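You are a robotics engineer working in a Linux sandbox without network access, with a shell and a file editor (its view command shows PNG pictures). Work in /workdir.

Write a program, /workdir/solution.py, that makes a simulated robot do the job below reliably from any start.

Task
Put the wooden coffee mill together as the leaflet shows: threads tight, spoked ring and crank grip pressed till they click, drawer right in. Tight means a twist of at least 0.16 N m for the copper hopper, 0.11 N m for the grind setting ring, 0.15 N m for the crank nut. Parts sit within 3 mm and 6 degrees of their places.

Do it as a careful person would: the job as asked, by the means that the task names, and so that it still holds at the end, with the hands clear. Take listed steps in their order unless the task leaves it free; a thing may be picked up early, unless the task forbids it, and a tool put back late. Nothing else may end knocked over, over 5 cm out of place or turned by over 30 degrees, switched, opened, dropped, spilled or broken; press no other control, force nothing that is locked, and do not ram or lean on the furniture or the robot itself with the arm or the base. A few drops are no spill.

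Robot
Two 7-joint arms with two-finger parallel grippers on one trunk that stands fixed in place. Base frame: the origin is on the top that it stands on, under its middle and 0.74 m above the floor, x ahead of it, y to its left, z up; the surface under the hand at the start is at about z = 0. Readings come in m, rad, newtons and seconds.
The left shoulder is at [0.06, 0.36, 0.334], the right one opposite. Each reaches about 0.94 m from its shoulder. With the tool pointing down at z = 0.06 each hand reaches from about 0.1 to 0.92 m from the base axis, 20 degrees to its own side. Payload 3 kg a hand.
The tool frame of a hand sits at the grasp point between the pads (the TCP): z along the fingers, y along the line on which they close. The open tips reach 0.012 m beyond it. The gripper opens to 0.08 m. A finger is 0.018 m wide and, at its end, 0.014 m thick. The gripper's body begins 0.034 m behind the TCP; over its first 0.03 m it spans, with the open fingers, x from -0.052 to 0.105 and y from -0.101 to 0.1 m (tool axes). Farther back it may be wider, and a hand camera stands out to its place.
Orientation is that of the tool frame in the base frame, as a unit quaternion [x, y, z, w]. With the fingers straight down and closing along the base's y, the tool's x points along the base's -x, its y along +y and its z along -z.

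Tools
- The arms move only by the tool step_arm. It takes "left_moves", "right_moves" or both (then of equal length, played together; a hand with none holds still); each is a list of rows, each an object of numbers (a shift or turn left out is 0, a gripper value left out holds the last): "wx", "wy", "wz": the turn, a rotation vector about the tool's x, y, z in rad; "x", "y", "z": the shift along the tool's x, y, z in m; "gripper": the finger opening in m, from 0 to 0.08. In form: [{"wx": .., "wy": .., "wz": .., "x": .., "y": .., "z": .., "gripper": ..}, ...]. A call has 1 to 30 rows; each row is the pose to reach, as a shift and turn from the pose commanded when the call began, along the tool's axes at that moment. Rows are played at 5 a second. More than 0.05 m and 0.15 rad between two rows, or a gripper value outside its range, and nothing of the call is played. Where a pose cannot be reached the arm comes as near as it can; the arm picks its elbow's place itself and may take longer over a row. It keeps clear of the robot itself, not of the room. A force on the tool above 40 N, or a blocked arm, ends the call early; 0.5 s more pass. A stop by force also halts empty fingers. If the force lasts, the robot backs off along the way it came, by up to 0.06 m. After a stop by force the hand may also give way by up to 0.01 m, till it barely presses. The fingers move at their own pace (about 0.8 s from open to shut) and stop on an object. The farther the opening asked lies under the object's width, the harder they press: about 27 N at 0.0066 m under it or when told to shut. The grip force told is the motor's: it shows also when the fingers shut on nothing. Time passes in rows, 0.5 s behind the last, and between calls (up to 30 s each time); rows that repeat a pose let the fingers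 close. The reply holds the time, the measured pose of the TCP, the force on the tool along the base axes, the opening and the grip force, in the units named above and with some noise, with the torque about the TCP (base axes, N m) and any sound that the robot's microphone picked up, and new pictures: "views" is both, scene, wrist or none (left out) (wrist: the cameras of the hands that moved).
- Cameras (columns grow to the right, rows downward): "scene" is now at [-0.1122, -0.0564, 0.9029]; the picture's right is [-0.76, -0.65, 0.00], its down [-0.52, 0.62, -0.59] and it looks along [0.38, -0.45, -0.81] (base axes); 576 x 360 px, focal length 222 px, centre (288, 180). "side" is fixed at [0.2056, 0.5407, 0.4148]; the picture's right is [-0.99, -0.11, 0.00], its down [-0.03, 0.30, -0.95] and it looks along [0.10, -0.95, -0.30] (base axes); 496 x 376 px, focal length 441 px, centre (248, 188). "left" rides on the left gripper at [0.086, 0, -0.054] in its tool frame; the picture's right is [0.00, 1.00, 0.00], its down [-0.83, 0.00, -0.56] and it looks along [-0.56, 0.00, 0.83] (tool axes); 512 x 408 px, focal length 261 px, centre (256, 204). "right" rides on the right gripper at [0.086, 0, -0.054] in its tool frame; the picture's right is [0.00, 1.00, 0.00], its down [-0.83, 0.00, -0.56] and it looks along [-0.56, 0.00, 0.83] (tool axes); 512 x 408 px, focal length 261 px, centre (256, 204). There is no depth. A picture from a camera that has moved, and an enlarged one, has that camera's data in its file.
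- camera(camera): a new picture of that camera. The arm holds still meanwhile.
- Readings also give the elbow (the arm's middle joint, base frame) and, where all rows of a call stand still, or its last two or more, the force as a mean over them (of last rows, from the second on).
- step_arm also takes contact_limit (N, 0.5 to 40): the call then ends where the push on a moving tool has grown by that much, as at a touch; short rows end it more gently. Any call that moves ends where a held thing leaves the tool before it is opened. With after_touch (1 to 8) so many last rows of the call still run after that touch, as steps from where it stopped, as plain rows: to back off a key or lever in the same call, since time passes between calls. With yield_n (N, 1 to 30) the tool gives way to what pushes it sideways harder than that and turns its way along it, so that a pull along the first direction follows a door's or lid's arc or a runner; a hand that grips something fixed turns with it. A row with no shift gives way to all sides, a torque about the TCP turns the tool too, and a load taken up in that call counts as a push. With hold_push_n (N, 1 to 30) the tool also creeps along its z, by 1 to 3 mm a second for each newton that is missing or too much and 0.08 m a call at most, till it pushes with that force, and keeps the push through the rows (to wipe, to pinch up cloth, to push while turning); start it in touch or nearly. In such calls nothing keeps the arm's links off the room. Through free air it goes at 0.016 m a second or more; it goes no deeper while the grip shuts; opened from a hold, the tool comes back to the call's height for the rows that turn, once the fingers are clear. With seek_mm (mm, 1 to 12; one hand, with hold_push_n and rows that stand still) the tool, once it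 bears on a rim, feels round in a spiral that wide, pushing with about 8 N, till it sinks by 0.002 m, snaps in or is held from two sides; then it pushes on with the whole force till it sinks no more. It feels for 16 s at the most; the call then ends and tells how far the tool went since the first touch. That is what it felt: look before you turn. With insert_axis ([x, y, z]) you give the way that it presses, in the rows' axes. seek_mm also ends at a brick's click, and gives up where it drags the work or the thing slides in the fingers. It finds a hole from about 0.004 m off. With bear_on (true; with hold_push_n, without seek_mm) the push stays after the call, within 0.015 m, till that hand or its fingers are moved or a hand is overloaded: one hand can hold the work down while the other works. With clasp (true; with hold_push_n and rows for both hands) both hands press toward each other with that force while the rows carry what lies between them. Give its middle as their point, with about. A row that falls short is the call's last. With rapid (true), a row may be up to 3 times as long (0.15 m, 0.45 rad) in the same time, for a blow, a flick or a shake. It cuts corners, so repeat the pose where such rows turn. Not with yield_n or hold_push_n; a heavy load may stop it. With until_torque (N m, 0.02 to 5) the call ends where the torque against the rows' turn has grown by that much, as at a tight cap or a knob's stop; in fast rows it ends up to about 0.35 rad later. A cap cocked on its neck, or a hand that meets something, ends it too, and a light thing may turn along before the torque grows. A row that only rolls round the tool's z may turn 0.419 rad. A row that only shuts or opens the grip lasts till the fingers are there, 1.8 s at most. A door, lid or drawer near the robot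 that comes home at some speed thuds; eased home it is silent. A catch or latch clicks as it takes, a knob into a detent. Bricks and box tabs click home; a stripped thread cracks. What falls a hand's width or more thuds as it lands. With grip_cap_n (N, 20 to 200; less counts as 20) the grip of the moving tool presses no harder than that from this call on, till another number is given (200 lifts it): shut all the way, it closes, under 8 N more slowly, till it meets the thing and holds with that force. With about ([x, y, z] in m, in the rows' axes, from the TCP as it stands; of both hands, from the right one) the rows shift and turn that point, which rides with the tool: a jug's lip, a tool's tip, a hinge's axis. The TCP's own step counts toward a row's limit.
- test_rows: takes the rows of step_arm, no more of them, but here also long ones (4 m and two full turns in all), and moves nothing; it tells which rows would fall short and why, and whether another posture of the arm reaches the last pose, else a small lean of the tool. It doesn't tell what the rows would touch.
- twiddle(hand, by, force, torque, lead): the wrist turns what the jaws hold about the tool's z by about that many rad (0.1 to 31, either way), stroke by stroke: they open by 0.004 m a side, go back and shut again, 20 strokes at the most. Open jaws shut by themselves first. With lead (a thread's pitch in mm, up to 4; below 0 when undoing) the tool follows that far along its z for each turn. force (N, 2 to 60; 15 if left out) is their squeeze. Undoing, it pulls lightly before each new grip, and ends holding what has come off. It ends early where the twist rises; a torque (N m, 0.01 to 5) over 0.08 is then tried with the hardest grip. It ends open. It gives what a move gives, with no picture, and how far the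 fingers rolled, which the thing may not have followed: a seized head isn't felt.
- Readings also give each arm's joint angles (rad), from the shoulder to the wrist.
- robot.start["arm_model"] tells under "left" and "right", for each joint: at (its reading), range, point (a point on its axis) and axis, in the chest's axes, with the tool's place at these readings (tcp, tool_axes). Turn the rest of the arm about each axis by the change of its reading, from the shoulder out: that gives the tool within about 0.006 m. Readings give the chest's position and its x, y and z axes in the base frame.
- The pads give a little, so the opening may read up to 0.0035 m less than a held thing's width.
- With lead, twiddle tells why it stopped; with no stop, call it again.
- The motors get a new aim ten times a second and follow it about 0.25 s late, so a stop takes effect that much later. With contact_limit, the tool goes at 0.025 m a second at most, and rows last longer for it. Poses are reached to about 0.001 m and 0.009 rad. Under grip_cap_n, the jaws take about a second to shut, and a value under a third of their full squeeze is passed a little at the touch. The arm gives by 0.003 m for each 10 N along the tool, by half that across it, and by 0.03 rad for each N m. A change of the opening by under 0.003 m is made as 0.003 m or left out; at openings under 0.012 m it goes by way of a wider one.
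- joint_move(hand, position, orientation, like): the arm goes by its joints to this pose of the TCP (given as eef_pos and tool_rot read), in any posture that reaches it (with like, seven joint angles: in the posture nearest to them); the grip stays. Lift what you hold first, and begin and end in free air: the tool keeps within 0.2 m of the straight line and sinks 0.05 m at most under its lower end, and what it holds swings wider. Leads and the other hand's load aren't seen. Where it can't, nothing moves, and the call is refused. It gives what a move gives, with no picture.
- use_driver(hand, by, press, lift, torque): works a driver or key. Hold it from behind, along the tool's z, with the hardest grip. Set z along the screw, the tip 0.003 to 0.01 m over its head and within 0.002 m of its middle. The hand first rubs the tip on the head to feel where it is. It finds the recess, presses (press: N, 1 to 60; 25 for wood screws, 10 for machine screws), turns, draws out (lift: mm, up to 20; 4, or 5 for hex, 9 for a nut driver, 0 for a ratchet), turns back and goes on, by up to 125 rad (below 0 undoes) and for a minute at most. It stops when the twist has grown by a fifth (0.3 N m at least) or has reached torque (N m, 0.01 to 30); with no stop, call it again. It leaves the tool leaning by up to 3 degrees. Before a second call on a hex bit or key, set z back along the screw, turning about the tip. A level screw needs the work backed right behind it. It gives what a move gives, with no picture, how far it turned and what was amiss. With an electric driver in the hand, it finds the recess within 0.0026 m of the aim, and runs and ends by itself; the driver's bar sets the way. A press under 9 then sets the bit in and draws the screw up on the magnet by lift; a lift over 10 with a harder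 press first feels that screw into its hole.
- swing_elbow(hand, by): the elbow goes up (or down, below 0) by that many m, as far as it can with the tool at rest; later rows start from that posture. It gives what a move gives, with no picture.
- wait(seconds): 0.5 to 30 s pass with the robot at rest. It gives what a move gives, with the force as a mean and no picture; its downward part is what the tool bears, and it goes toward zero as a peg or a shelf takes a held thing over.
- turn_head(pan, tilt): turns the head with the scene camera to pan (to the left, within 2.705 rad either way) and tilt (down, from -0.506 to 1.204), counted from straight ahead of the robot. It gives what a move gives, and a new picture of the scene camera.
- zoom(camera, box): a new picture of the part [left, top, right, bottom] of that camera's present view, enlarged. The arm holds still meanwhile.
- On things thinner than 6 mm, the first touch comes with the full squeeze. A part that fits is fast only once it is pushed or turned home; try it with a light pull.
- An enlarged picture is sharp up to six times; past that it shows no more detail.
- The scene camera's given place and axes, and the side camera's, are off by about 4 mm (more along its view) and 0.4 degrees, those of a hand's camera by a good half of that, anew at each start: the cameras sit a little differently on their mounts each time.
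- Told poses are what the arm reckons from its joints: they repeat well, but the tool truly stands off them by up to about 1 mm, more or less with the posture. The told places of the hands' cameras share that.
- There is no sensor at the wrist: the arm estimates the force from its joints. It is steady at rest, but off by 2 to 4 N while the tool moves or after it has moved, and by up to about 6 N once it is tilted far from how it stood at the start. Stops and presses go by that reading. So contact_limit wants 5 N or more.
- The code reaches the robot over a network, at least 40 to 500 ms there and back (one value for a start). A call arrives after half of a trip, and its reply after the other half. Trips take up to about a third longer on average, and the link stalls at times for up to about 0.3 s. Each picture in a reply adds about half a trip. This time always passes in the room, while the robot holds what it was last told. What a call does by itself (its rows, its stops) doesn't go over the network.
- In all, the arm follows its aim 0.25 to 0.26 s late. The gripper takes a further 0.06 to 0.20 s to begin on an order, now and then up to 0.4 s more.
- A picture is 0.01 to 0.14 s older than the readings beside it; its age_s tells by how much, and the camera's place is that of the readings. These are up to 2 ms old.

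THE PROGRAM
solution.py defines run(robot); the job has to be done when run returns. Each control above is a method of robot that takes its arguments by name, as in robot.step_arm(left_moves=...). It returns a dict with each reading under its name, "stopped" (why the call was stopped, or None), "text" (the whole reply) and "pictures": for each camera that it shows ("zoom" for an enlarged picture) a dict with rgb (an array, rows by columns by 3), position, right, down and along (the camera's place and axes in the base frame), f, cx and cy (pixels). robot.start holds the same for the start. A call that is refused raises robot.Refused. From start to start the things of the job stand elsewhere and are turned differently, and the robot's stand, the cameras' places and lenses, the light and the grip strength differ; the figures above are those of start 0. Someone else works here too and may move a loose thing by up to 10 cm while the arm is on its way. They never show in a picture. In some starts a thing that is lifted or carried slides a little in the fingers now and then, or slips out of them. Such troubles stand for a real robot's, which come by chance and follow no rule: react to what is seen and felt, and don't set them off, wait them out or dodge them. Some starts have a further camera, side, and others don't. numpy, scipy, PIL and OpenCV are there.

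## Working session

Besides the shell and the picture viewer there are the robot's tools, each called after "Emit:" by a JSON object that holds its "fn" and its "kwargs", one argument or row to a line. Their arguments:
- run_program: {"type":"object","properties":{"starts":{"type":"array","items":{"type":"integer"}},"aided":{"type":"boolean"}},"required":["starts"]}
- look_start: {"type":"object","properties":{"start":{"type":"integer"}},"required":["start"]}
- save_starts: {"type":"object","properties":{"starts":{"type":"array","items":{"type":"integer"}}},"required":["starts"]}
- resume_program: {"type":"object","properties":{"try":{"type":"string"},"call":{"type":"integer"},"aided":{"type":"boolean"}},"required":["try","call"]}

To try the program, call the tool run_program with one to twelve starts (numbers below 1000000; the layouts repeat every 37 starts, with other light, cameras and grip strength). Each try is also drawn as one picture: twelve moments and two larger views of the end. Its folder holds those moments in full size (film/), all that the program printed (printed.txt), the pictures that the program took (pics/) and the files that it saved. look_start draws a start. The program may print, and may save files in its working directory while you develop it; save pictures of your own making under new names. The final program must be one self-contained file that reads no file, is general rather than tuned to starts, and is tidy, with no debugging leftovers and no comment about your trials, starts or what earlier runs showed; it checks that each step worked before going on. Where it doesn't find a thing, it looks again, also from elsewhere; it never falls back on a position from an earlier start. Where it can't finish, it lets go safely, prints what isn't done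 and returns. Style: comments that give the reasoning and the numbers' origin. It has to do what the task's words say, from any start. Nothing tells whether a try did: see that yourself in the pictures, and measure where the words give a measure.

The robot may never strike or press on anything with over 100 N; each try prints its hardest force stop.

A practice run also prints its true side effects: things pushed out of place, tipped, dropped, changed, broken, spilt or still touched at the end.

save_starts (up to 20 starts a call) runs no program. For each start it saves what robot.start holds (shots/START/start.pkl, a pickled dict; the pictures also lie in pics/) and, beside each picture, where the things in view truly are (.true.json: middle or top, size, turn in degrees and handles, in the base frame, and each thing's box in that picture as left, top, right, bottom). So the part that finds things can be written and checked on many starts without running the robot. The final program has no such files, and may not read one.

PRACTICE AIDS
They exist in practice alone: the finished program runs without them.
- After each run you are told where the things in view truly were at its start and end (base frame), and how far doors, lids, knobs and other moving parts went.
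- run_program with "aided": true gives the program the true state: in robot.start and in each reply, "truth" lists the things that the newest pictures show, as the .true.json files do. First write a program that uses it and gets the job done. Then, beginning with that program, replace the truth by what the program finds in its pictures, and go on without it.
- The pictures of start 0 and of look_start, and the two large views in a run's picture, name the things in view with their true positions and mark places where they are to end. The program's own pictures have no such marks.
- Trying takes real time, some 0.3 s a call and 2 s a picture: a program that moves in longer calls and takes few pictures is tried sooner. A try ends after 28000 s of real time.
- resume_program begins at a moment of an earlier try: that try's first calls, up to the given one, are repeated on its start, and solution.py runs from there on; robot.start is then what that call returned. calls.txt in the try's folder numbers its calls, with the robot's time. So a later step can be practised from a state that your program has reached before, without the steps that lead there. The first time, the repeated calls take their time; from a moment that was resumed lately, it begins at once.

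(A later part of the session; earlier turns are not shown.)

```bash
cd /workdir; grep -v '^\.\.\.\.' runs/042_start20/printed.txt | sed -n '/===== put_on crank grip/,$p' | sed -E 's/ +/ /g' | cut -c1-220 | head -40; echo; grep -v '^\.\.\.\.' runs/042_start30/printed.txt | sed -n '/===== screw_on crank nut/,/===== close_catches/p' | sed -E 's/ +/ /g' | cut -c1-330; ls runs/042_start20 | head -100 | tr '\n' ' '
```

```text
[466] ===== put_on crank grip t 1450 real 2725
[466] plan crank grip None uses [('r', 0.5), ('l', 1.3)] 0.1s
[466] move crank grip left cost 2.8+2.1 w37 pitch 0 skew 0 in way [] [ 0.27 -0.01] -> [ 0.37 -0.08] 4.8s
[474] fit073 crank grip at [266.19 -12.28 11.74] yaw 180.0 tilt 84.0 share 0.96 ERR [-0.2 -0.3] along -0.1 side l
[476] step_arm l {'contact_limit': 7.0} [248.3 -14.6 18.8] F [1.0, 3.2, 1.3] T [-0.29, 0.07, 0.13] w 50.8 | stopped in row 6 (left hand): touch
[477] step_arm l {'contact_limit': 7.0} [248.3 -14.6 18.7] F [0.3, 3.2, 1.0] T [-0.27, 0.1, 0.11] w 50.8 | stopped in row 4 (left hand): touch
Trouble: the hand met something on its way to the crank grip. Trying again.
[480] plan crank grip None uses [('r', 0.5), ('l', 1.2)] 0.1s
[480] move crank grip left cost 2.4+1.9 w37 pitch 0 skew 0 in way [] [ 0.27 -0.01] -> [ 0.37 -0.08] 5.1s
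[483] fit074 crank grip at [266.03 -12.27 11.76] yaw 179.9 tilt 84.0 share 0.94 ERR [-0.3 -0.3] along 0.1 side l
[485] step_arm l {'contact_limit': 7.0} [248.1 -14.5 19. ] F [0.8, 2.3, 4.1] T [-0.41, 0.09, 0.14] w 50.8 | stopped in row 6 (left hand): touch
[486] step_arm l {'contact_limit': 7.0} [248.2 -14.6 18.9] F [0.2, 2.0, 3.0] T [-0.35, 0.06, 0.11] w 50.8 | stopped in row 4 (left hand): touch
Trouble: the hand met something on its way to the crank grip. Trying again.
[506] fit075 mill at [ 407.59 -215.15 -0.85] yaw -76.5 tilt 0.0 share 0.89 ERR [ 2.6 -1.2] along 2.7 side s
[506] scan fit076 None holde 0.95 grip 0.85 t84 | missing ['crank grip'] 5s
[510] scan fit077 right grip 0.85 t84 | missing [] 3s
[510] plan crank grip None uses [('r', 0.7), ('l', 1.3)] 0.2s
[510] move crank grip left cost 2.8+1.9 w37 pitch 0 skew 0 in way [] [ 0.27 -0.01] -> [ 0.37 -0.08] 4.9s
[517] fit078 crank grip at [266.24 -12.18 11.77] yaw 180.0 tilt 84.0 share 0.96 ERR [-0.1 -0.2] along -0.0 side l
[519] step_arm l {'contact_limit': 7.0} [248.7 -14.5 19. ] F [-0.1, 1.7, 3.1] T [-0.31, -0.03, 0.02] w 50.8 | stopped in row 6 (left hand): touch
[520] step_arm l {'contact_limit': 7.0} [248.6 -14.6 19. ] F [-0.2, 1.5, 2.8] T [-0.23, -0.03, 0.02] w 50.8 | stopped in row 4 (left hand): touch
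Trouble: the hand met something on its way to the crank grip. Trying again.
[523] plan crank grip None uses [('r', 0.5), ('l', 1.2)] 0.2s
[523] move crank grip left cost 2.4+1.7 w37 pitch 0 skew 0 in way [] [ 0.27 -0.01] -> [ 0.37 -0.08] 6.8s
[526] fit079 crank grip at [266.07 -12.11 11.78] yaw 180.0 tilt 84.0 share 0.95 ERR [-0.3 -0.1] along 0.1 side l
[528] step_arm l {'contact_limit': 7.0} [248.5 -14.6 19.1] F [0.0, 1.7, 3.8] T [-0.38, 0.03, 0.14] w 50.8 | stopped in row 6 (left hand): touch
[529] step_arm l {'contact_limit': 7.0} [248.5 -14.8 19. ] F [0.8, 1.6, 2.5] T [-0.37, -0.01, 0.09] w 50.8 | stopped in row 4 (left hand): touch
Trouble: the hand met something on its way to the crank grip. Trying again.
[549] fit080 mill at [ 405.94 -214.08 -1.03] yaw -76.5 tilt 0.0 share 0.87 ERR [ 0.9 -0.1] along 0.9 side s
[549] scan fit081 None holde 0.95 grip 0.84 t84 | missing ['crank grip'] 3s
[553] scan fit082 right grip 0.84 t84 | missing [] 4s
[553] plan crank grip None uses [('r', 0.7), ('l', 1.3)] 0.2s
[553] move crank grip left cost 2.8+2.1 w37 pitch 0 skew 0 in way [] [ 0.27 -0.01] -> [ 0.37 -0.08] 5.3s
[560] fit083 crank grip at [266.24 -11.96 11.75] yaw -179.9 tilt 84.0 share 0.95 ERR [-0.1 -0. ] along 0.1 side l
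[562] step_arm l {'contact_limit': 7.0} [248.3 -13.5 19.1] F [-0.4, 2.5, 2.8] T [-0.33, -0.07, -0.02] w 50.8 | stopped in row 6 (left hand): touch
[563] step_arm l {'contact_limit': 7.0} [248.4 -13.5 18.9] F [-0.9, 2.6, 2.6] T [-0.36, 0.0, 0.03] w 50.8 | stopped in row 4 (left hand): touch
Trouble: the hand met something on its way to the crank grip. Trying again.
[566] plan crank grip None uses [('r', 0.5), ('l', 1.2)] 0.2s
[566] move crank grip left cost 2.4+1.9 w37 pitch 0 skew 0 in way [] [ 0.27 -0.01] -> [ 0.37 -0.08] 5.5s
[569] fit084 crank grip at [266.03 -12.04 11.77] yaw -180.0 tilt 84.0 share 0.95 ERR [-0.3 -0. ] along 0.2 side l

[456] ===== screw_on crank nut t 1331 real 2321
[456] plan crank nut right cost 3.5+0.9 w24 pitch 0 skew 0 in way [] uses [('r', 0.9)] 0.5s
[464] fit065 crank nut at [135.62 -51.77 0.34] yaw -160.0 tilt 0.0 share 0.79 ERR [-0.4 2.2] along 1.7 side r
[473] fit066 in hand moved [0.93 0.02 0.52] [-0.21 1.82 0. ] [0.78, 0.84, 0.78, 0.79]
[474] fit067 mill at [415.63 -98.09 -1.19] yaw -70.4 tilt 0.0 share 0.87 ERR [-1.4 -0.1] along 1.2 side r
[475] fit068 burr shaft at [415.37 -98.05 56.81] yaw -70.4 tilt 0.0 share 0.86 ERR [-1.6 -0.1] along 1.4 side r
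[475] guide [-0.25 0.04 0. ]
[477] landed crank nut [ -0.34 0.16 176.94]
[481] twiddle r {'by': 31, 'force': 15, 'torque': 0.25, 'lead': 0.8} [416.4 -96.7 189.9] F [0.1, -0.3, 0.3] T [0.23, -0.09, 0.17] w 38.3 | fingers rolled: 20.42 / strokes: 7
[482] twiddle r {'by': 31, 'force': 15, 'torque': 0.25, 'lead': 0.8} [417.1 -96.9 187.8] F [-0.6, 0.4, 0.4] T [0.08, -0.17, 0.22] w 38.3 | fingers rolled: 15.708 / strokes: 6
[483] twiddle r {'by': 31, 'force': 15, 'torque': 0.25, 'lead': 0.8} [416.1 -96.6 186.8] F [-1.4, 1.1, -0.8] T [0.06, -0.16, 0.15] w 37.4 | fingers rolled: 5.498 / strokes: 4 / stopped: the twist at the wrist rose to the torque asked for
[484] twiddle r {'by': 31, 'force': 15, 'torque': 0.25, 'lead': 0.8} [415.6 -96.4 186.9] F [-0.2, 0.0, 0.3] T [0.35, 0.06, 0.25] w 24.1 | heard: pop / fingers rolled: 0.768 / strokes: 3 / stopped: it has come off its thread and is still held
[496] fit069 mill at [417.75 -96.65 -0.67] yaw -70.2 tilt 0.0 share 0.75 ERR [0.7 1.3] along 0.7 side r
[497] fit070 crank at [417.58 -95.95 160.51] yaw 97.9 tilt 0.4 share 0.85 
[500] fit071 mill at [417.78 -96.65 -0.12] yaw -70.0 tilt 0.0 share 0.83 ERR [0.8 1.3] along 0.8 side r
[501] fit072 crank nut at [417.77 -96.26 170.8 ] yaw -90.0 tilt 0.0 share 0.82 ERR [1.8 0.7] along 1.8 side r
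[501] GAP crank nut -0.1
[501] ===== close_catches t 1617 real 2778
calls.txt film film.png fit001.pkl fit001_c6.jpg fit002.pkl fit002_c6.jpg fit003.pkl fit003_c15.jpg fit004.pkl fit004_c27.jpg fit005.pkl fit005_c31.jpg fit006.pkl fit006_c38.jpg fit007.pkl fit007_c44.jpg fit008.pkl fit008_c47.jpg fit009.pkl fit009_c50.jpg fit010.pkl fit010_c53.jpg fit011.pkl fit011_c56.jpg fit012.pkl fit012_c60.jpg fit013.pkl fit013_c68.jpg fit014.pkl fit014_c76.jpg fit015.pkl fit015_c86.jpg fit016.pkl fit016_c92.jpg fit017.pkl fit017_c96.jpg fit018.pkl fit018_c107.jpg fit019.pkl fit019_c110.jpg fit020.pkl fit020_c113.jpg fit021.pkl fit021_c122.jpg fit022.pkl fit022_c130.jpg fit023.pkl fit023_c141.jpg fit024.pkl fit024_c142.jpg fit025.pkl fit025_c151.jpg fit026.pkl fit026_c161.jpg fit027.pkl fit027_c167.jpg fit028.pkl fit028_c173.jpg fit029.pkl fit029_c181.jpg fit030.pkl fit030_c182.jpg fit031.pkl fit031_c194.jpg fit032.pkl fit032_c202.jpg fit033.pkl fit033_c203.jpg fit034.pkl fit034_c217.jpg fit035.pkl fit035_c226.jpg fit036.pkl fit036_c227.jpg fit037.pkl fit037_c278.jpg fit038.pkl fit038_c279.jpg fit039.pkl fit039_c283.jpg fit040.pkl fit040_c291.jpg fit041.pkl fit041_c292.jpg fit042.pkl fit042_c306.jpg fit043.pkl fit043_c314.jpg fit044.pkl fit044_c315.jpg fit045.pkl fit045_c316.jpg fit046.pkl fit046_c327.jpg fit047.pkl fit047_c335.jpg fit048.pkl fit048_c336.jpg fit049.pkl 
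```

```bash
cd /workdir; cat dev/src/20_parts.py dev/src/55_planning.py; cat dev/build.sh; ls dev
```

```text
class Model:
    """The shape of a part. Its origin is under its middle as it stands upright."""

    def __init__(self, name, solids, bulk=None, round_=True):
        self.name, self.solids, self.round = name, solids, round_
        self.skin = np.vstack([carry(solid.frame, solid.skin()) for solid in solids])
        self.low, self.high = self.skin.min(0), self.skin.max(0)
        self.middle, self.size = (self.low + self.high) / 2, norm(self.high - self.low)
        self.radius, self.height = norm(self.skin[:, :2]).max(), self.high[2]
        if round_:
            self.middle[:2] = 0
            self.size = np.hypot(2 * self.radius, self.height)
        # As an obstacle it is a few blocks, as a load a few balls.
        self.bulk = bulk or [round_block(np.eye(4), self.radius, (0, self.height))]
        cells = np.unique(np.round(self.skin / 0.025), axis=0, return_inverse=True)[1].ravel()
        groups = [self.skin[cells == k] for k in range(cells.max() + 1)]
        self.balls = np.array([[*g.mean(0), norm(g - g.mean(0)).max() + MM] for g in groups])

    def resting(self, rot):
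        """The pose in which the part, turned like this, has its middle over the origin and touches the table."""
        depth = max(solid.reach(solid.frame[:3, :3].T @ -rot[2]) - rot[2] @ solid.frame[:3, 3]
                    for solid in self.solids)
        return pose(np.r_[-(rot @ self.middle)[:2], depth], rot)

    @property
    def on_side(self):
        """How a round part is turned when it has fallen over: with its middle as low as can be."""
        return min(turn(1, np.arange(70, 110) * DEG), key=lambda rot: carry(self.resting(rot), self.middle)[2])


def joined(name, members):
    """One model made of (model, pose) members."""
    solids = []
    for model, frame in members:
        for solid in map(copy.copy, model.solids):
            solid.frame = frame @ solid.frame
            solids.append(solid)
    return Model(name, solids, round_=False)


def box(x, y, z):
    return box_block(np.eye(4), *np.array([x, y, z]) * MM)


def drum(radius, z, x=0):
    return round_block(pose((x * MM, 0, 0)), radius * MM, np.array(z) * MM)


def tube(inner, outer, low, high, chamfer=0.7):
    c = chamfer
    return [(inner + c, low), (outer - c, low), (outer, low + c), (outer, high - c),
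            (outer - c, high), (inner + c, high), (inner, high - c), (inner, low + c)]


def lid(inner, outer, high, chamfer=0.7):
    """The chamfered top of a section, from the outside in."""
    return tube(inner, outer, 0, high, chamfer)[3:7]


def pin(radius, low, high, chamfer=0.7):
    return [(radius, low), (radius, high - chamfer), (radius - chamfer, high), (0, high)]


# All sizes in mm, measured by laying these shapes on enlarged pictures of the parts.
# The mill opens to its -y. The drawer's knob is at its -y, the crank's hub is its origin.
MILL = Model("mill body", [
    Brick((-64.8, 64.8), (-64.8, 64.8), (0, 9.7)), Brick((-52, 52), (-52, 52), (63.5, 70)),
    Brick((-52, -38.2), (-52, 52), (10, 63.5)), Brick((38.2, 52), (-52, 52), (10, 63.5)),
    Brick((-38.2, 38.2), (-52, 52), (48, 63.5)), Brick((-38.2, 38.2), (40, 52), (10, 48)),
    Lathe([(21.4, 70), (25.6, 70)] + lid(21.4, 25.6, 80, 1)),
    Lathe([(0, 70), (4.5, 70), (0, 70.05)])]
    + [Lathe([(0, 70), (3.3, 70), (2.3, 71.4), (0, 72)], pose((x, y, 0)))
       for x, y in itertools.product((-0.0433, 0.0433), repeat=2)],
    [box((-65, 65), (-65, 65), (0, 10)), box((-52, 52), (-52, 52), (0, 70)), drum(25.6, (0, 80))], False)
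DRAWER = Model("drawer", [
    Brick((-37, 37), (-32, 56.5), (0, 4)), Brick((-37, -33.3), (-32, 56.5), (0, 34.7)),
    Brick((33.3, 37), (-32, 56.5), (0, 34.7)), Brick((-37, 37), (52.8, 56.5), (0, 34.7)),
    Brick((-37, 37), (-32, -28.3), (0, 34.7)), Brick((-44, 44), (-37.7, -32), (0, 44)),
    Lathe([(0, 0), (4, 0), (4, 8.2), (9, 11.8), (9, 15.5), (5, 18.9), (0, 19.5)],
          pose((0, -0.0377, 0.019), turn(0, np.pi / 2)))],
    [box((-37, 37), (-32, 57), (0, 35)), box((-44, 44), (-38, -32), (0, 44)),
     box((-9, 9), (-57, -38), (10, 28))], False)
BURR = Model("ring burr", [Lathe(tube(15, 21, 0, 20, 1))])
SHAFT = Model("burr shaft", [
    Lathe([(0, 0), (3.3, 0), (4, 0.7), (4, 14), (13.8, 14), (13.8, 17.7), (6.6, 33.8), (0, 33.8)]),
    Lathe([(0, 33.8), (4, 33.8), (4, 103.5), (0, 103.5)]),
    Lathe([(0, 112.5)] + pin(2.45, 112.5, 125, 0.9))],
    [drum(14, (0, 34)), drum(4, (0, 125))])
SQUARE = Model("shaft's square", [Brick((-2.65, 2.65), (-2.65, 2.65), (103.5, 112.5))], round_=False)
HOLDER = Model("shaft holder", [      # its origin is under the hole for the shaft
    Brick((-30, 100), (-28, 28), (0, 16.2)),
    Lathe([(0, 16.2)] + pin(3.7, 16.2, 28, 0.3), pose((0.07, 0, 0)))],
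    [box((-30, 100), (-28, 28), (0, 16)), drum(4, (0, 28), 70)], False)
HOPPER = Model("copper hopper", [
    Lathe([(26, 0), (29.6, 0)] + lid(26, 29.6, 55) + [(26, 29), (18, 21.5), (18, 20.5), (26, 20.5)])])
SPOKED = Model("spoked ring", [
    Lathe([(22.1, 0), (25.6, 0), (25.6, 5), (28.9, 5), (29.6, 5.7)] + lid(22.1, 29.6, 12)),
    Lathe(tube(7.3, 11.6, 3, 20))], [drum(29.6, (0, 12)), drum(11.6, (0, 20))])
BUSH = Model("bronze bush", [
    Lathe([(4.3, 0), (6.3, 0), (6.9, 0.6), (6.9, 15.2), (9.3, 15.2), (10, 15.9)] + lid(4.3, 10, 23))])
SETTING = Model("grind setting ring", [
    Lathe([(12, 0), (19.9, 0), (19.9, 15.5), (18.9, 16.2), (19.4, 16.8)] + lid(4.4, 19.4, 20)
          + [(4.4, 16), (12, 16)])])
SPACER = Model("crank spacer", [Lathe(tube(4.4, 10, 0, 9))])
CRANK_LENGTH = 0.072
CRANK = Model("crank", [
    Brick((-9, -3.25), (-9, 9), (0, 10)), Brick((3.25, 9), (-9, 9), (0, 10)),
    Brick((-3.25, 3.25), (-9, -3.25), (0, 10)), Brick((-3.25, 3.25), (3.25, 9), (0, 10)),
    Brick((9, 66), (-6.7, 6.7), (1.2, 8.7)),
    Lathe([(0, 0), (9, 0), (9, 10)] + pin(3.5, 10, 23), pose((CRANK_LENGTH, 0, 0)))],
    [box((-9, 81), (-9, 9), (0, 10)), drum(3.5, (0, 23), 72)], False)
NUT = Model("crank nut", [
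    Lathe([(2.5, 0), (6.1, 0), (6.1, 4), (12.2, 4), (12.2, 13.5), (11.5, 14), (8.6, 14), (7.8, 15.6),
           (6.4, 16.9), (4.6, 17.8), (2.4, 18.3), (0, 18.5), (0, 12), (2.5, 12)])])
GRIP = Model("crank grip", [
    Lathe([(3.9, 0), (11.3, 0), (12, 0.7), (12, 14.6), (11.6, 15.2), (14.4, 22.3), (14.3, 26.5), (11.6, 32.8),
           (9, 34.9), (4.5, 36.7), (0, 37.1), (0, 13), (3.9, 13)])])
# The leaflets are A3 sheets that lean back by 30 degrees; the origin is under the lower edge.
SHEET = [(0, -210, 4), (0, 210, 4), (150, 210, 262), (150, -210, 262)]
LEAFLET = Model("leaflet", [Wire(list(zip(SHEET, SHEET[1:] + SHEET[:1])))], round_=False)
# The inner edges of the posts beside the mill's opening.
POSTS = Model("mill's opening", [Wire([[(x, -52.5, 14), (x, -52.5, 46)] for x in (-38.2, 38.2)])], round_=False)

# Tints against the table, measured in pictures: hue and its spread in degrees, and least strength.
STEEL, BEECH, WALNUT, COPPER = (-135, 20, 0.075), (22, 20, 0.045), (39, 15, 0.09), (26, 13, 0.13)
GREEN, ROSEWOOD, BRASS = (178, 20, 0.3), (-15, 30, 0.07), (62, 16, 0.1)
GLARE, BLACK = "glare", "black"
# Large parts are looked for first.
MATERIALS = {MILL: (STEEL, WALNUT, BRASS, GLARE), HOLDER: (BEECH,), DRAWER: (BEECH, ROSEWOOD, BRASS),
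             SHAFT: (STEEL, GLARE, BLACK), HOPPER: (COPPER, GLARE), SPOKED: (STEEL,), CRANK: (STEEL, GLARE),
             BURR: (STEEL, GLARE, BLACK), SETTING: (GREEN,), GRIP: (ROSEWOOD, GLARE), NUT: (BRASS, GLARE),
             BUSH: (COPPER, GLARE), SPACER: (STEEL, GLARE)}


class Thing:
    """A part, and where it is believed to be (None: not known)."""

    def __init__(self, model, frame=None):
        self.model, self.frame = model, frame
        self.hint = None        # where to look first when it is lost
        self.upset = False      # whether it may have fallen over

    def lose(self, place, upset=True):
        self.frame, self.hint, self.upset = None, place, upset

    @property
    def middle(self):
        return carry(self.frame, self.model.middle)

    @property
    def blocks(self):
        return [(self.frame @ middle, half, radius) for middle, half, radius in self.model.bulk]

    @property
    def lies(self):
        return tilt_of(self.frame) > 0.5

    def __str__(self):
        return self.model.name


# --------------------------------------------------------------------------------------
# Planning: which arm takes a part, by which hold, and what has to be moved first.
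# Costs are on the scale of Arm.strain, where an easy posture costs about 1.
# --------------------------------------------------------------------------------------
PAD = np.array([(x, 0, z) for x in np.linspace(-8.4, 8.4, 7) for z in np.linspace(-5.6, 12, 11)]) * MM
YAWS = np.arange(0, 360, 20) * DEG
HAND_GAP = 2.5 * MM         # least room between the hand and a thing beside it
LOAD_GAP = 6 * MM           # the same for a load, of which only points on the skin are checked
LIFT = 0.08                 # from this height above its grasp the camera has a part in the middle
CLEARING_COST = 2.5         # for each part that has to be put aside first
STAGING_COST = 2.5          # for setting the part itself down and taking it anew


class Hold:
    """One way to grasp a part: the tool's pose in the part's frame, and the width there."""

    def __init__(self, tool, width, cost):
        self.tool, self.width, self.cost = tool, width, cost
        self.opening = min(width + 14 * MM, OPEN)
        self.lean = tilt_of(tool @ np.diag([1, -1, -1, 1]))
        # Whether it can both take a lying part and stand it on the table.
        self.rights = 30 * DEG < self.lean < 56 * DEG and (carry(tool, HAND_BALLS[:, :3])[:, 2] > HAND_BALLS[:, 3]).all()


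def holds(width, band, pitches, at=(0, 0), yaws=(0,), cost=0.0):
    """Holds whose pads reach down to the foot of a band of heights (mm) and bear on it at a place.

    The pitches (degrees) come in the order of preference."""
    found = []
    for yaw, (rank, pitch) in itertools.product(yaws, enumerate(pitches)):
        rot = hand_rot(yaw * DEG, pitch * DEG)
        pad = PAD @ rot.T
        height = band[0] * MM - pad[:, 2].min()
        bearing = pad[pad[:, 2] + height <= band[1] * MM].mean(0)
        place = np.r_[np.array(at) * MM - bearing[:2], height]
        found.append(Hold(pose(place, rot), width * MM, cost + 0.3 * rank))
    return found


# Up to 55 degrees a hold can put a part on the mill; the steeper ones are for lying parts.
LEANS = (0, 20, -20, 35, -35, 45, -45, 55, -55, 10, -10, 68, -68, 79, -79, 90, -90)

# The band of each hold is what stays free once the part is on the mill. Over the shaft,
# whose tip would meet the palm, the planner finds that only the leaning holds will do.
HOLDS = {
    MILL: holds(51.2, (71.5, 80), (0,), yaws=range(0, 360, 30)),
    DRAWER: [hold for side in (1, -1) for hold in
             holds(74, (12, 34), side * np.array([15, 30, 0]), (0, -20), (-90 * side,))
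             + holds(3.7, (17, 34), side * np.array([15, 30, 0]), (35.15, -18), (-90 * side,), 1.5)
             + holds(3.7, (17, 34), side * np.array([15, 30, 0]), (-35.15, -18), (-90 * side,), 1.5)
             + holds(74, (12, 34), side * np.array([-15, -30]), (0, 10), (-90 * side,), 2.0)
             + holds(3.7, (17, 34), (0, 20, -20), (0, 54.65), (90 + 90 * side,), 2.0)],
    BURR: holds(42, (11, 19), LEANS),
    SHAFT: holds(8, (84, 103), LEANS),
    HOPPER: holds(59.2, (32, 54), (40, 35, 45, 0, 20, -20, -45, 55, 88, -88)),
    SPOKED: holds(23.2, (12.5, 20), (35, 45, 0, 20, -20, -45)),
    BUSH: holds(20, (17, 23), LEANS),
    SETTING: holds(39.8, (9, 20), LEANS),
    SPACER: holds(20, (1.5, 9), LEANS),
    # With its arm towards the camera the crank hides the shaft.
    CRANK: holds(18, (1.5, 10), (0, 20, -20)) + holds(18, (1.5, 10), (0, 20, -20), yaws=(180,), cost=2.0),
    NUT: holds(24.4, (4.5, 14), LEANS),
    # The ball sits where the pads' grooves cross, 3 mm beyond the TCP.
    GRIP: [Hold(pose((0, 0, 0.0235), hand_rot(0, pitch * DEG)) @ pose((0, 0, -0.003)), 0.0288, 0.3 * rank)
           for rank, pitch in enumerate(LEANS)],
}


# Holds that only serve to put a part elsewhere: a lying part by its ends, the crank by its pin
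# or its arm, the drawer by the far ends of its walls.
SPARE_HOLDS = {model: [Hold(pose((0.003, 0, model.height / 2), turn(1, -np.pi / 2) @ turn(2, side)),
                            model.height, 2.0) for side in (np.pi / 2, -np.pi / 2)]
               for model in (BURR, HOPPER, BUSH, SETTING, SPACER, NUT, GRIP)}
SPARE_HOLDS[CRANK] = (holds(7, (11, 23), (0, 20), (72, 0), range(0, 360, 30), 2.0)
                      + holds(13.4, (1.5, 8.7), (0, 25, -25, 50), (40, 0), (0, 180), 2.0))
SPARE_HOLDS[DRAWER] = [hold for side in (1, -1) for hold in
                       holds(3.7, (17, 34), (0, 25, -25, 50), (35.15 * side, 35), (90, -90), 2.0)
                       + holds(3.7, (17, 34), (45, -45), (0, 54.65), (90 + 90 * side,), 2.6)]
# In a tight place the hand may come askew; the fingers turn the part their way as they shut.
SKEWS = np.array([0, 6, -6, 13, -13, 21, -21, 30, -30]) * DEG


def way_down(tool, rise):
    return [shifted(tool, rise * UP), tool]


def cheapest(options):
    return min(filter(None, options), key=lambda option: option.cost, default=None)


class Planner:
    def __init__(self, cell):
        self.cell = cell

    def best_way(self, arm, ways, opening, thing=None, in_hand=None, may_clear=False, other_joints=REST):
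        """The cheapest of several ways (lists of tool poses), or None.

        thing is what the hand is after, and in_hand its pose if it is carried. With may_clear,
        loose parts in the way only add to the cost and are named."""
        cell = self.cell
        others = cell.standing([thing])
        movable = cell.loose() if may_clear else []
        rated = []
        for way in ways:
            tools = along(way, 0.015, 0.2)
            balls = swept(tools, arm.hand_balls(opening, loaded=False))
            if (balls[:, 2] < balls[:, 3] - 0.5 * MM).any():
                continue
            gaps = cell.gaps(balls, others)
            if in_hand is not None:
                skin = np.c_[thing.model.skin, np.full(len(thing.model.skin), LOAD_GAP - HAND_GAP)]
                load = swept(np.array(tools) @ in_hand, skin)
                for other, gap in cell.gaps(load, [t for t in others if t not in cell.fitted]).items():
                    gaps[other] = min(gap, gaps[other])
                balls = np.vstack([balls, load])
            in_way = [other for other in gaps if gaps[other] < HAND_GAP]
            if all(other in movable for other in in_way):
                tightest = min(gap for other, gap in gaps.items() if other not in in_way)
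                rated.append(SimpleNamespace(cost=CLEARING_COST * len(in_way) + 100 * max(0.012 - tightest, 0),
                                             arm=arm, tools=way, opening=opening, skew=0, in_way=in_way, room=balls))
        best, blocks = None, cell.blocks()
        for option in sorted(rated, key=lambda option: option.cost):
            if best and best.cost < option.cost + 1.4:
                break
            posture = arm.best_posture(option.tools, opening, blocks, other_joints)
            if posture:
                option.cost, option.posture = option.cost + posture[0], posture[1]
                best = cheapest([best, option])
        return best

    def best_grasp(self, arm, thing, frame, hold, may_clear, skew=None):
        """The best way to a part at a pose.

        With a skew, for tight places, the fingers open less and may come aslant and a little off the middle."""
        # The pads have to be at one height; a lying round part is counted round from its top.
        lies = tilt_of(frame) > 0.5
        first = np.arctan2(frame[2, 1], frame[2, 0]) if lies else 0
        tools = [frame @ upright(0, 0, 0, spin) @ hold.tool for spin in (first + YAWS if thing.model.round else [0])]
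        tools = [tool for tool in tools if tool[2, 2] < -0.5 and abs(tool[2, 1]) < 0.25]
        # On a thin lying part the pads stop just short of the table.
        tools = [shifted(tool, np.clip(1.2 * MM - carry(tool, PAD)[:, 2].min(), 0, 5 * MM) * UP) for tool in tools]
        opening, ways = hold.opening, [way_down(tool, LIFT) for tool in tools]
        if skew is not None:
            across = 0 if thing.model.round and not lies else abs(skew)
            opening = min(hold.width / np.cos(across) + 0.018 * np.tan(across) + 9 * MM, OPEN)
            tools = [shifted(tool, aside * np.cross(tool[:3, 1], UP)) for tool in tools for aside in (0, 4 * MM, -4 * MM)]
            tools = [swung(tool, tool[:3, 3], skew * UP) for tool in tools]
            ways = ([way_down(tool, LIFT) for tool in tools]
                    + [[tool @ pose((0, 0, -LIFT)), tool] for tool in tools if tool[2, 2] > -0.98])
        grasp = self.best_way(arm, ways, opening, thing, may_clear=may_clear)
        if grasp:
            tool, grasp.skew = grasp.tools[-1], skew or 0
            grasp.hold, grasp.in_hand = hold, inverse(swung(tool, tool[:3, 3], -grasp.skew * UP)) @ frame
            grasp.cost += hold.cost
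        return grasp

    def plan(self, thing, options, work, arms, may_clear=True):
        """Chooses the arm and hold with which a part is taken and its work is done.

        work(grasp) gives the ways that do the work with the tool at that pose on the part.
        Gives the best grasp that suits the work (or None) and the best use for each arm and hold."""
        best, uses = None, []
        for hold, arm in itertools.product(sorted(options, key=lambda h: h.cost), arms[::-1]):
            if best and best.cost < hold.cost + 2.6:
                break
            use = self.best_way(arm, work(hold.tool), hold.opening, thing, inverse(hold.tool), may_clear)
            if use:
                use.hold = hold
                uses.append(use)
                grasp = self.best_grasp(arm, thing, thing.frame, hold, may_clear)
                if grasp:
                    grasp.cost, grasp.use = grasp.cost + use.cost, use
                    best = cheapest([best, grasp])
        return best, sorted(uses, key=lambda use: use.cost + use.hold.cost)

    def spots(self, thing, keep_clear):
        """Places on the job's side of the tape where a part can be put, the best first."""
        cell, model = self.cell, thing.model
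        grid = np.array([(x, y, 0.01) for x in np.arange(0.12, 0.58, 0.015)
                         for y in np.arange(cell.wall + 0.08, cell.tape, 0.015)])
        reach = model.size / 2 if thing.lies else norm((model.skin - model.middle)[:, :2]).max()
        beside = Blocks(cell.fixtures + [block for other in cell.standing([thing]) for block in other.blocks])
        room = beside.distance(grid) - reach
        for balls in keep_clear:
            low = balls[balls[:, 2] - balls[:, 3] < model.height + 0.01]
            if len(low):
                room = np.minimum(room, cKDTree(low[:, :2]).query(grid[:, :2])[0] - reach - low[:, 3].mean())
        # An arm works best some 0.42 m from its shoulder; 45 mm round a part let the fingers in.
        awkward = np.min([abs(norm((grid - arm.shoulder)[:, :2]) - 0.42) for arm in cell.arms], 0)
        merit = np.minimum(room, 0.045) - 0.15 * awkward - 0.03 * norm(grid - cell.mill.middle)
        chosen = []
        for k in np.argsort(-merit):
            if room[k] > 0.012 and all(norm(grid[k] - other) > 0.04 for other in chosen):
                chosen.append(grid[k])
        return [upright(*place[:2]) for place in chosen]

    def plan_move(self, thing, keep_clear, suits, may_clear):
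        """A grasp and a use that set a part down at a free spot that suits, or None."""
        for skew in [None, *SKEWS]:
            grasps = [self.best_grasp(arm, thing, thing.frame, hold, may_clear, skew)
                      for hold in HOLDS[thing.model] + SPARE_HOLDS.get(thing.model, []) for arm in self.cell.arms]
            grasps = sorted(filter(None, grasps), key=lambda grasp: grasp.cost)
            # A lying part is stood up if that can be done, else it is laid down again.
            for rot in [np.eye(3)] * (thing.model is not SHAFT) + [thing.frame[:3, :3]] * bool(thing.lies):
                grasp = self.plan_rest(thing, thing.model.resting(rot), grasps, keep_clear, suits)
                if grasp:
                    return grasp
        return None

    def plan_rest(self, thing, rest, grasps, keep_clear, suits):
        """The first of these grasps with which a part can be set down in a resting pose, with its use."""
        able = [grasp for grasp in grasps if (rest @ inverse(grasp.in_hand))[2, 2] < -0.5]
        able = [grasp for grasp in able if len(grasp.in_way) == len(able[0].in_way)][:5]
        for spot in self.spots(thing, keep_clear)[:25] if able else []:
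            frames = [spot @ upright(0, 0, 0, yaw) @ rest for yaw in YAWS[::2]]
            if thing.model.round and rest[2, 2] == 1:
                frames = frames if suits(frames[0]) else []
            else:
                frames = [frame for frame in frames if suits(frame)]
            for grasp in able if frames else []:
                grasp.work = lambda tool: [way_down(frame @ tool, LIFT) for frame in frames]
                grasp.use = self.best_way(grasp.arm, grasp.work(inverse(grasp.in_hand)), grasp.hold.opening,
                                          thing, grasp.in_hand)
                if grasp.use and grasp.use.cost < 4:
                    return grasp
        return None
#!/bin/sh
# build.sh            -> final program;  build.sh FILE... -> development build with hooks and the given files
cd /workdir
if [ $# -eq 0 ]; then cat dev/src/*.py > solution.py; else cat dev/src/*.py dev/hooks.py "$@" > solution.py; fi
python3 -m py_compile solution.py && rm -rf __pycache__
all.sh
build.sh
cal.py
col.py
col2.py
ed.py
f0.txt
f1.txt
feas.py
hooks.py
kin0.py
lay0.png
lay1.png
layouts.py
leaf.png
lib.py
lk.py
meas.py
mkstate.py
mont.py
o.png
o1.png
o2.png
o3.png
off.py
ortho.py
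p.sh
pics.py
poses.pkl
s.sh
sct.py
sct2.py
self.pkl
src
src_v1
src_v2
src_v3
src_v4
st.py
state.py
sv.py
svt.py
t.py
t10.py
t11.py
t12.py
t13.py
t14.py
t2.py
t3.py
t4.py
t5.py
t6.py
t7.py
t8.py
t9.py
tile.py
tint.py
truth.py
unf.py
wire.py
wire2.py
x1.py
x10.py
x11.py
x12.py
x13.py
x14.py
x2.py
x3.py
x4.py
x5.py
x6.py
x7.py
x8.py
x9.py
x_cell.py
x_kin.py
x_lib.py
```

```bash
cd /workdir; ls runs/042_start20/pics | tail -30 | tr '\n' ' '; sed -n '470,482p' runs/042_start20/calls.txt | cut -c1-420; cat dev/hooks.py
```

```text
644_scene.json 644_scene.png 645_zoom.json 645_zoom.png 646_zoom.json 646_zoom.png 647_zoom.json 647_zoom.png 648_zoom.json 648_zoom.png 649_zoom.json 649_zoom.png 650_zoom.json 650_zoom.png 651_zoom.json 651_zoom.png 652_zoom.json 652_zoom.png 653_zoom.json 653_zoom.png 656_zoom.json 656_zoom.png 657_zoom.json 657_zoom.png 665_zoom.json 665_zoom.png 669_scene.json 669_scene.png 670_left.json 670_left.png 470 1467.4 s joint_move
471 1469.7 s joint_move
472 1471.0 s joint_move
473 1472.5 s wait
474 1473.0 s zoom
475 1475.0 s step_arm
476 1478.1 s step_arm
477 1481.0 s step_arm
478 1481.5 s camera
479 1482.2 s camera
480 1484.6 s step_arm
481 1491.0 s joint_move
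482 1492.5 s wait


# ======================= development hooks (not part of the final program) =======================
import pickle,time,traceback,os
np.set_printoptions(precision=2,suppress=True,linewidth=170)
SHORT={'wooden coffee mill':MILL,'grounds drawer':DRAWER,'ring burr':BURR,'burr shaft':SHAFT,'bronze bush':BUSH,'crank spacer':SPACER,'mill crank':CRANK,'copper hopper':HOPPER,'spoked bearing ring':SPOKED,'grind setting ring':SETTING,'crank nut':NUT,'crank grip':GRIP,'shaft holder':HOLDER,'leaflet':'leaflet'}
DEV=SimpleNamespace(n=0,pic=0,truth={},verbose=True,cam='',t0=time.time())
def true_frame(m,t):
    f=upright(*t['centre'],t['yaw']*DEG)
    return f@pose(-m.middle*np.array([not m.round,not m.round,1]))
def note_truth(r):
    for t in r.get('truth') or []:
        if t['name']=='mesh filter': DEV.filter=t['centre']
        m=SHORT.get(t['name'])
        if m is None or (m=='leaflet' and t['centre'][1]>0.05): continue
        DEV.truth[m]=t
def say(*a): print(f'[{DEV.n}]',*a,flush=True)
def extra_text(r):
    keep=[l for l in r['text'].split('\n') if l and not l.startswith(('stops so far','left joints allow','right joints allow','t:','left_','right_','chest','head pan','truth','picture','Picture'))]
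    return ' / '.join(keep).replace('the force on the tool changed by as much as was asked; the commanded pose now lies on the row\'s line, as far along as the tool got','touch')[:420]
_call=Cell.call
def call(self,name,**kw):
    try: r=_call(self,name,**kw)
    except self.robot.Refused as e:
        raise
    DEV.n+=1; note_truth(r)
    side=kw.get('hand') or('left' if 'left_moves' in kw else 'right')
    opts={k:v for k,v in kw.items() if not k.endswith('_moves') and k not in('hand','position','orientation','like')}
    if name in('zoom','camera'): DEV.cam=kw['camera'][0]; return r
    x=extra_text(r)
    if x or r['stopped'] or(DEV.verbose and opts):
        say(name,side[0],opts,np.array(r[side+'_eef_pos'])*1e3,'F',r[side+'_wrist_force'],'T',r[side+'_wrist_torque'],'w %.1f'%(r[side+'_width']*1e3),'|',x)
    return r
Cell.call=call
def overlay(P,items,tag):
    im=P.rgb[:,:,::-1].copy()
    for model,frame in items:
        own,n=P.outline(model,frame)
        for u in P.project(carry(frame,own)): cv2.circle(im,(int((u[0]-.5)*16),int((u[1]-.5)*16)),12,(255,255,0),-1,cv2.LINE_AA,4)
    im=np.ascontiguousarray(im[::-1,::-1] if P.tool is not None else im); cv2.putText(im,tag,(4,400),0,.5,(0,255,255),1,cv2.LINE_AA)
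    DEV.pic+=1; cv2.imwrite(f'fit{DEV.pic:03d}_c{DEV.n}.jpg',im)
    pickle.dump(dict(rgb=P.rgb,f=P.focal,cx=P.centre[0],cy=P.centre[1],camera=P.camera,tool=P.tool,items=[(m.name,f) for m,f in items],fingers=[f for _,f in P.fingers]),open(f'fit{DEV.pic:03d}.pkl','wb'))
_fit=fit
def fit(P,model,frame,*a,**k):
    f,share=_fit(P,model,frame,*a,**k)
    if getattr(DEV,'quiet',0): DEV.last=P; DEV.shares.append(round(share,2)); return f,share
    overlay(P,[(model,f)],f'{model.name} {share:.2f}')
    say(f'  fit{DEV.pic:03d}',model.name,'at',f[:3,3]*1e3,'yaw %.1f tilt %.1f share %.2f'%(yaw_of(f)/DEG,tilt_of(f)/DEG,share),off_truth(P,model,f))
    return f,share
def off_truth(P,model,f):
    t=DEV.truth.get(MILL if model.name=='mill' else model)
    if not t: return ''
    m=MILL if model.name=='mill' else model
    d=(carry(f,m.middle*np.array([not m.round,not m.round,1]))[:2]-t['centre'][:2])*1e3
    v=unit(P.camera[:2,2]); return 'ERR %s along %.1f side %s'%(d.round(1),d@v,DEV.cam)
_cal=Cell.calibrate
def calibrate(self,arm):
    m=self.mount[arm]; s=_cal(self,arm); e=inverse(m)@self.mount[arm]; say('calibrated',arm.side,e[:3,3]*1e3,rotvec_of(e[:3,:3])*1e3,'share %.2f'%s)
Cell.calibrate=calibrate
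_see=Hands.see_load
def see_load(self,arm,*a,**k):
    b=arm.in_hand; DEV.quiet=1; DEV.shares=[]
    try: _see(self,arm,*a,**k)
    finally:
        DEV.quiet=0; d=arm.in_hand@inverse(b)
        if DEV.shares: overlay(DEV.last,[(arm.load.model,DEV.last.tool@arm.in_hand)],str(DEV.shares))
        say(f'  fit{DEV.pic:03d} in hand moved',(arm.in_hand-b)[:3,3]*1e3,rotvec_of(d[:3,:3])/DEG,DEV.shares)
Hands.see_load=see_load
_plan=Planner.plan
def describe(g): return g and '%s cost %.1f+%.1f w%.0f pitch %.0f skew %.0f in way %s'%(g.arm.side,g.cost,g.use.cost,g.hold.width*1e3,np.arcsin(g.hold.tool[2,0])/DEG,g.skew/DEG,[str(t) for t in g.in_way+g.use.in_way])
def plan(self,thing,*a,**k):
    t=time.time();p=_plan(self,thing,*a,**k)
    say('plan',thing,describe(p[0]),'uses',[(u.arm.side[0],round(float(u.cost),1)) for u in p[1][:3]],'%.1fs'%(time.time()-t)); return p
Planner.plan=plan
_pm=Planner.plan_move
def plan_move(self,thing,*a,**k):
    t=time.time();p=_pm(self,thing,*a,**k)
    say('  move',thing,describe(p),thing.frame[:2,3],'->',p and p.use.tools[-1][:2,3],'%.1fs'%(time.time()-t)); return p
Planner.plan_move=plan_move
def tr(*ms):
    for m in ms: t=DEV.truth.get(m); say('  truth',m.name,t and(t['centre'],t['yaw'],t['tilt'],t['foot_top_z']))
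def show(a,tag=''):
    r=a.cell.reply;s=a.side;say(tag,a.tool[:3,3]*1e3,'yaw %.1f'%(yaw_of(a.tool)/DEG),'F',r[s+'_wrist_force'],'T',r[s+'_wrist_torque'],'w %.1f'%(a.width*1e3))
```

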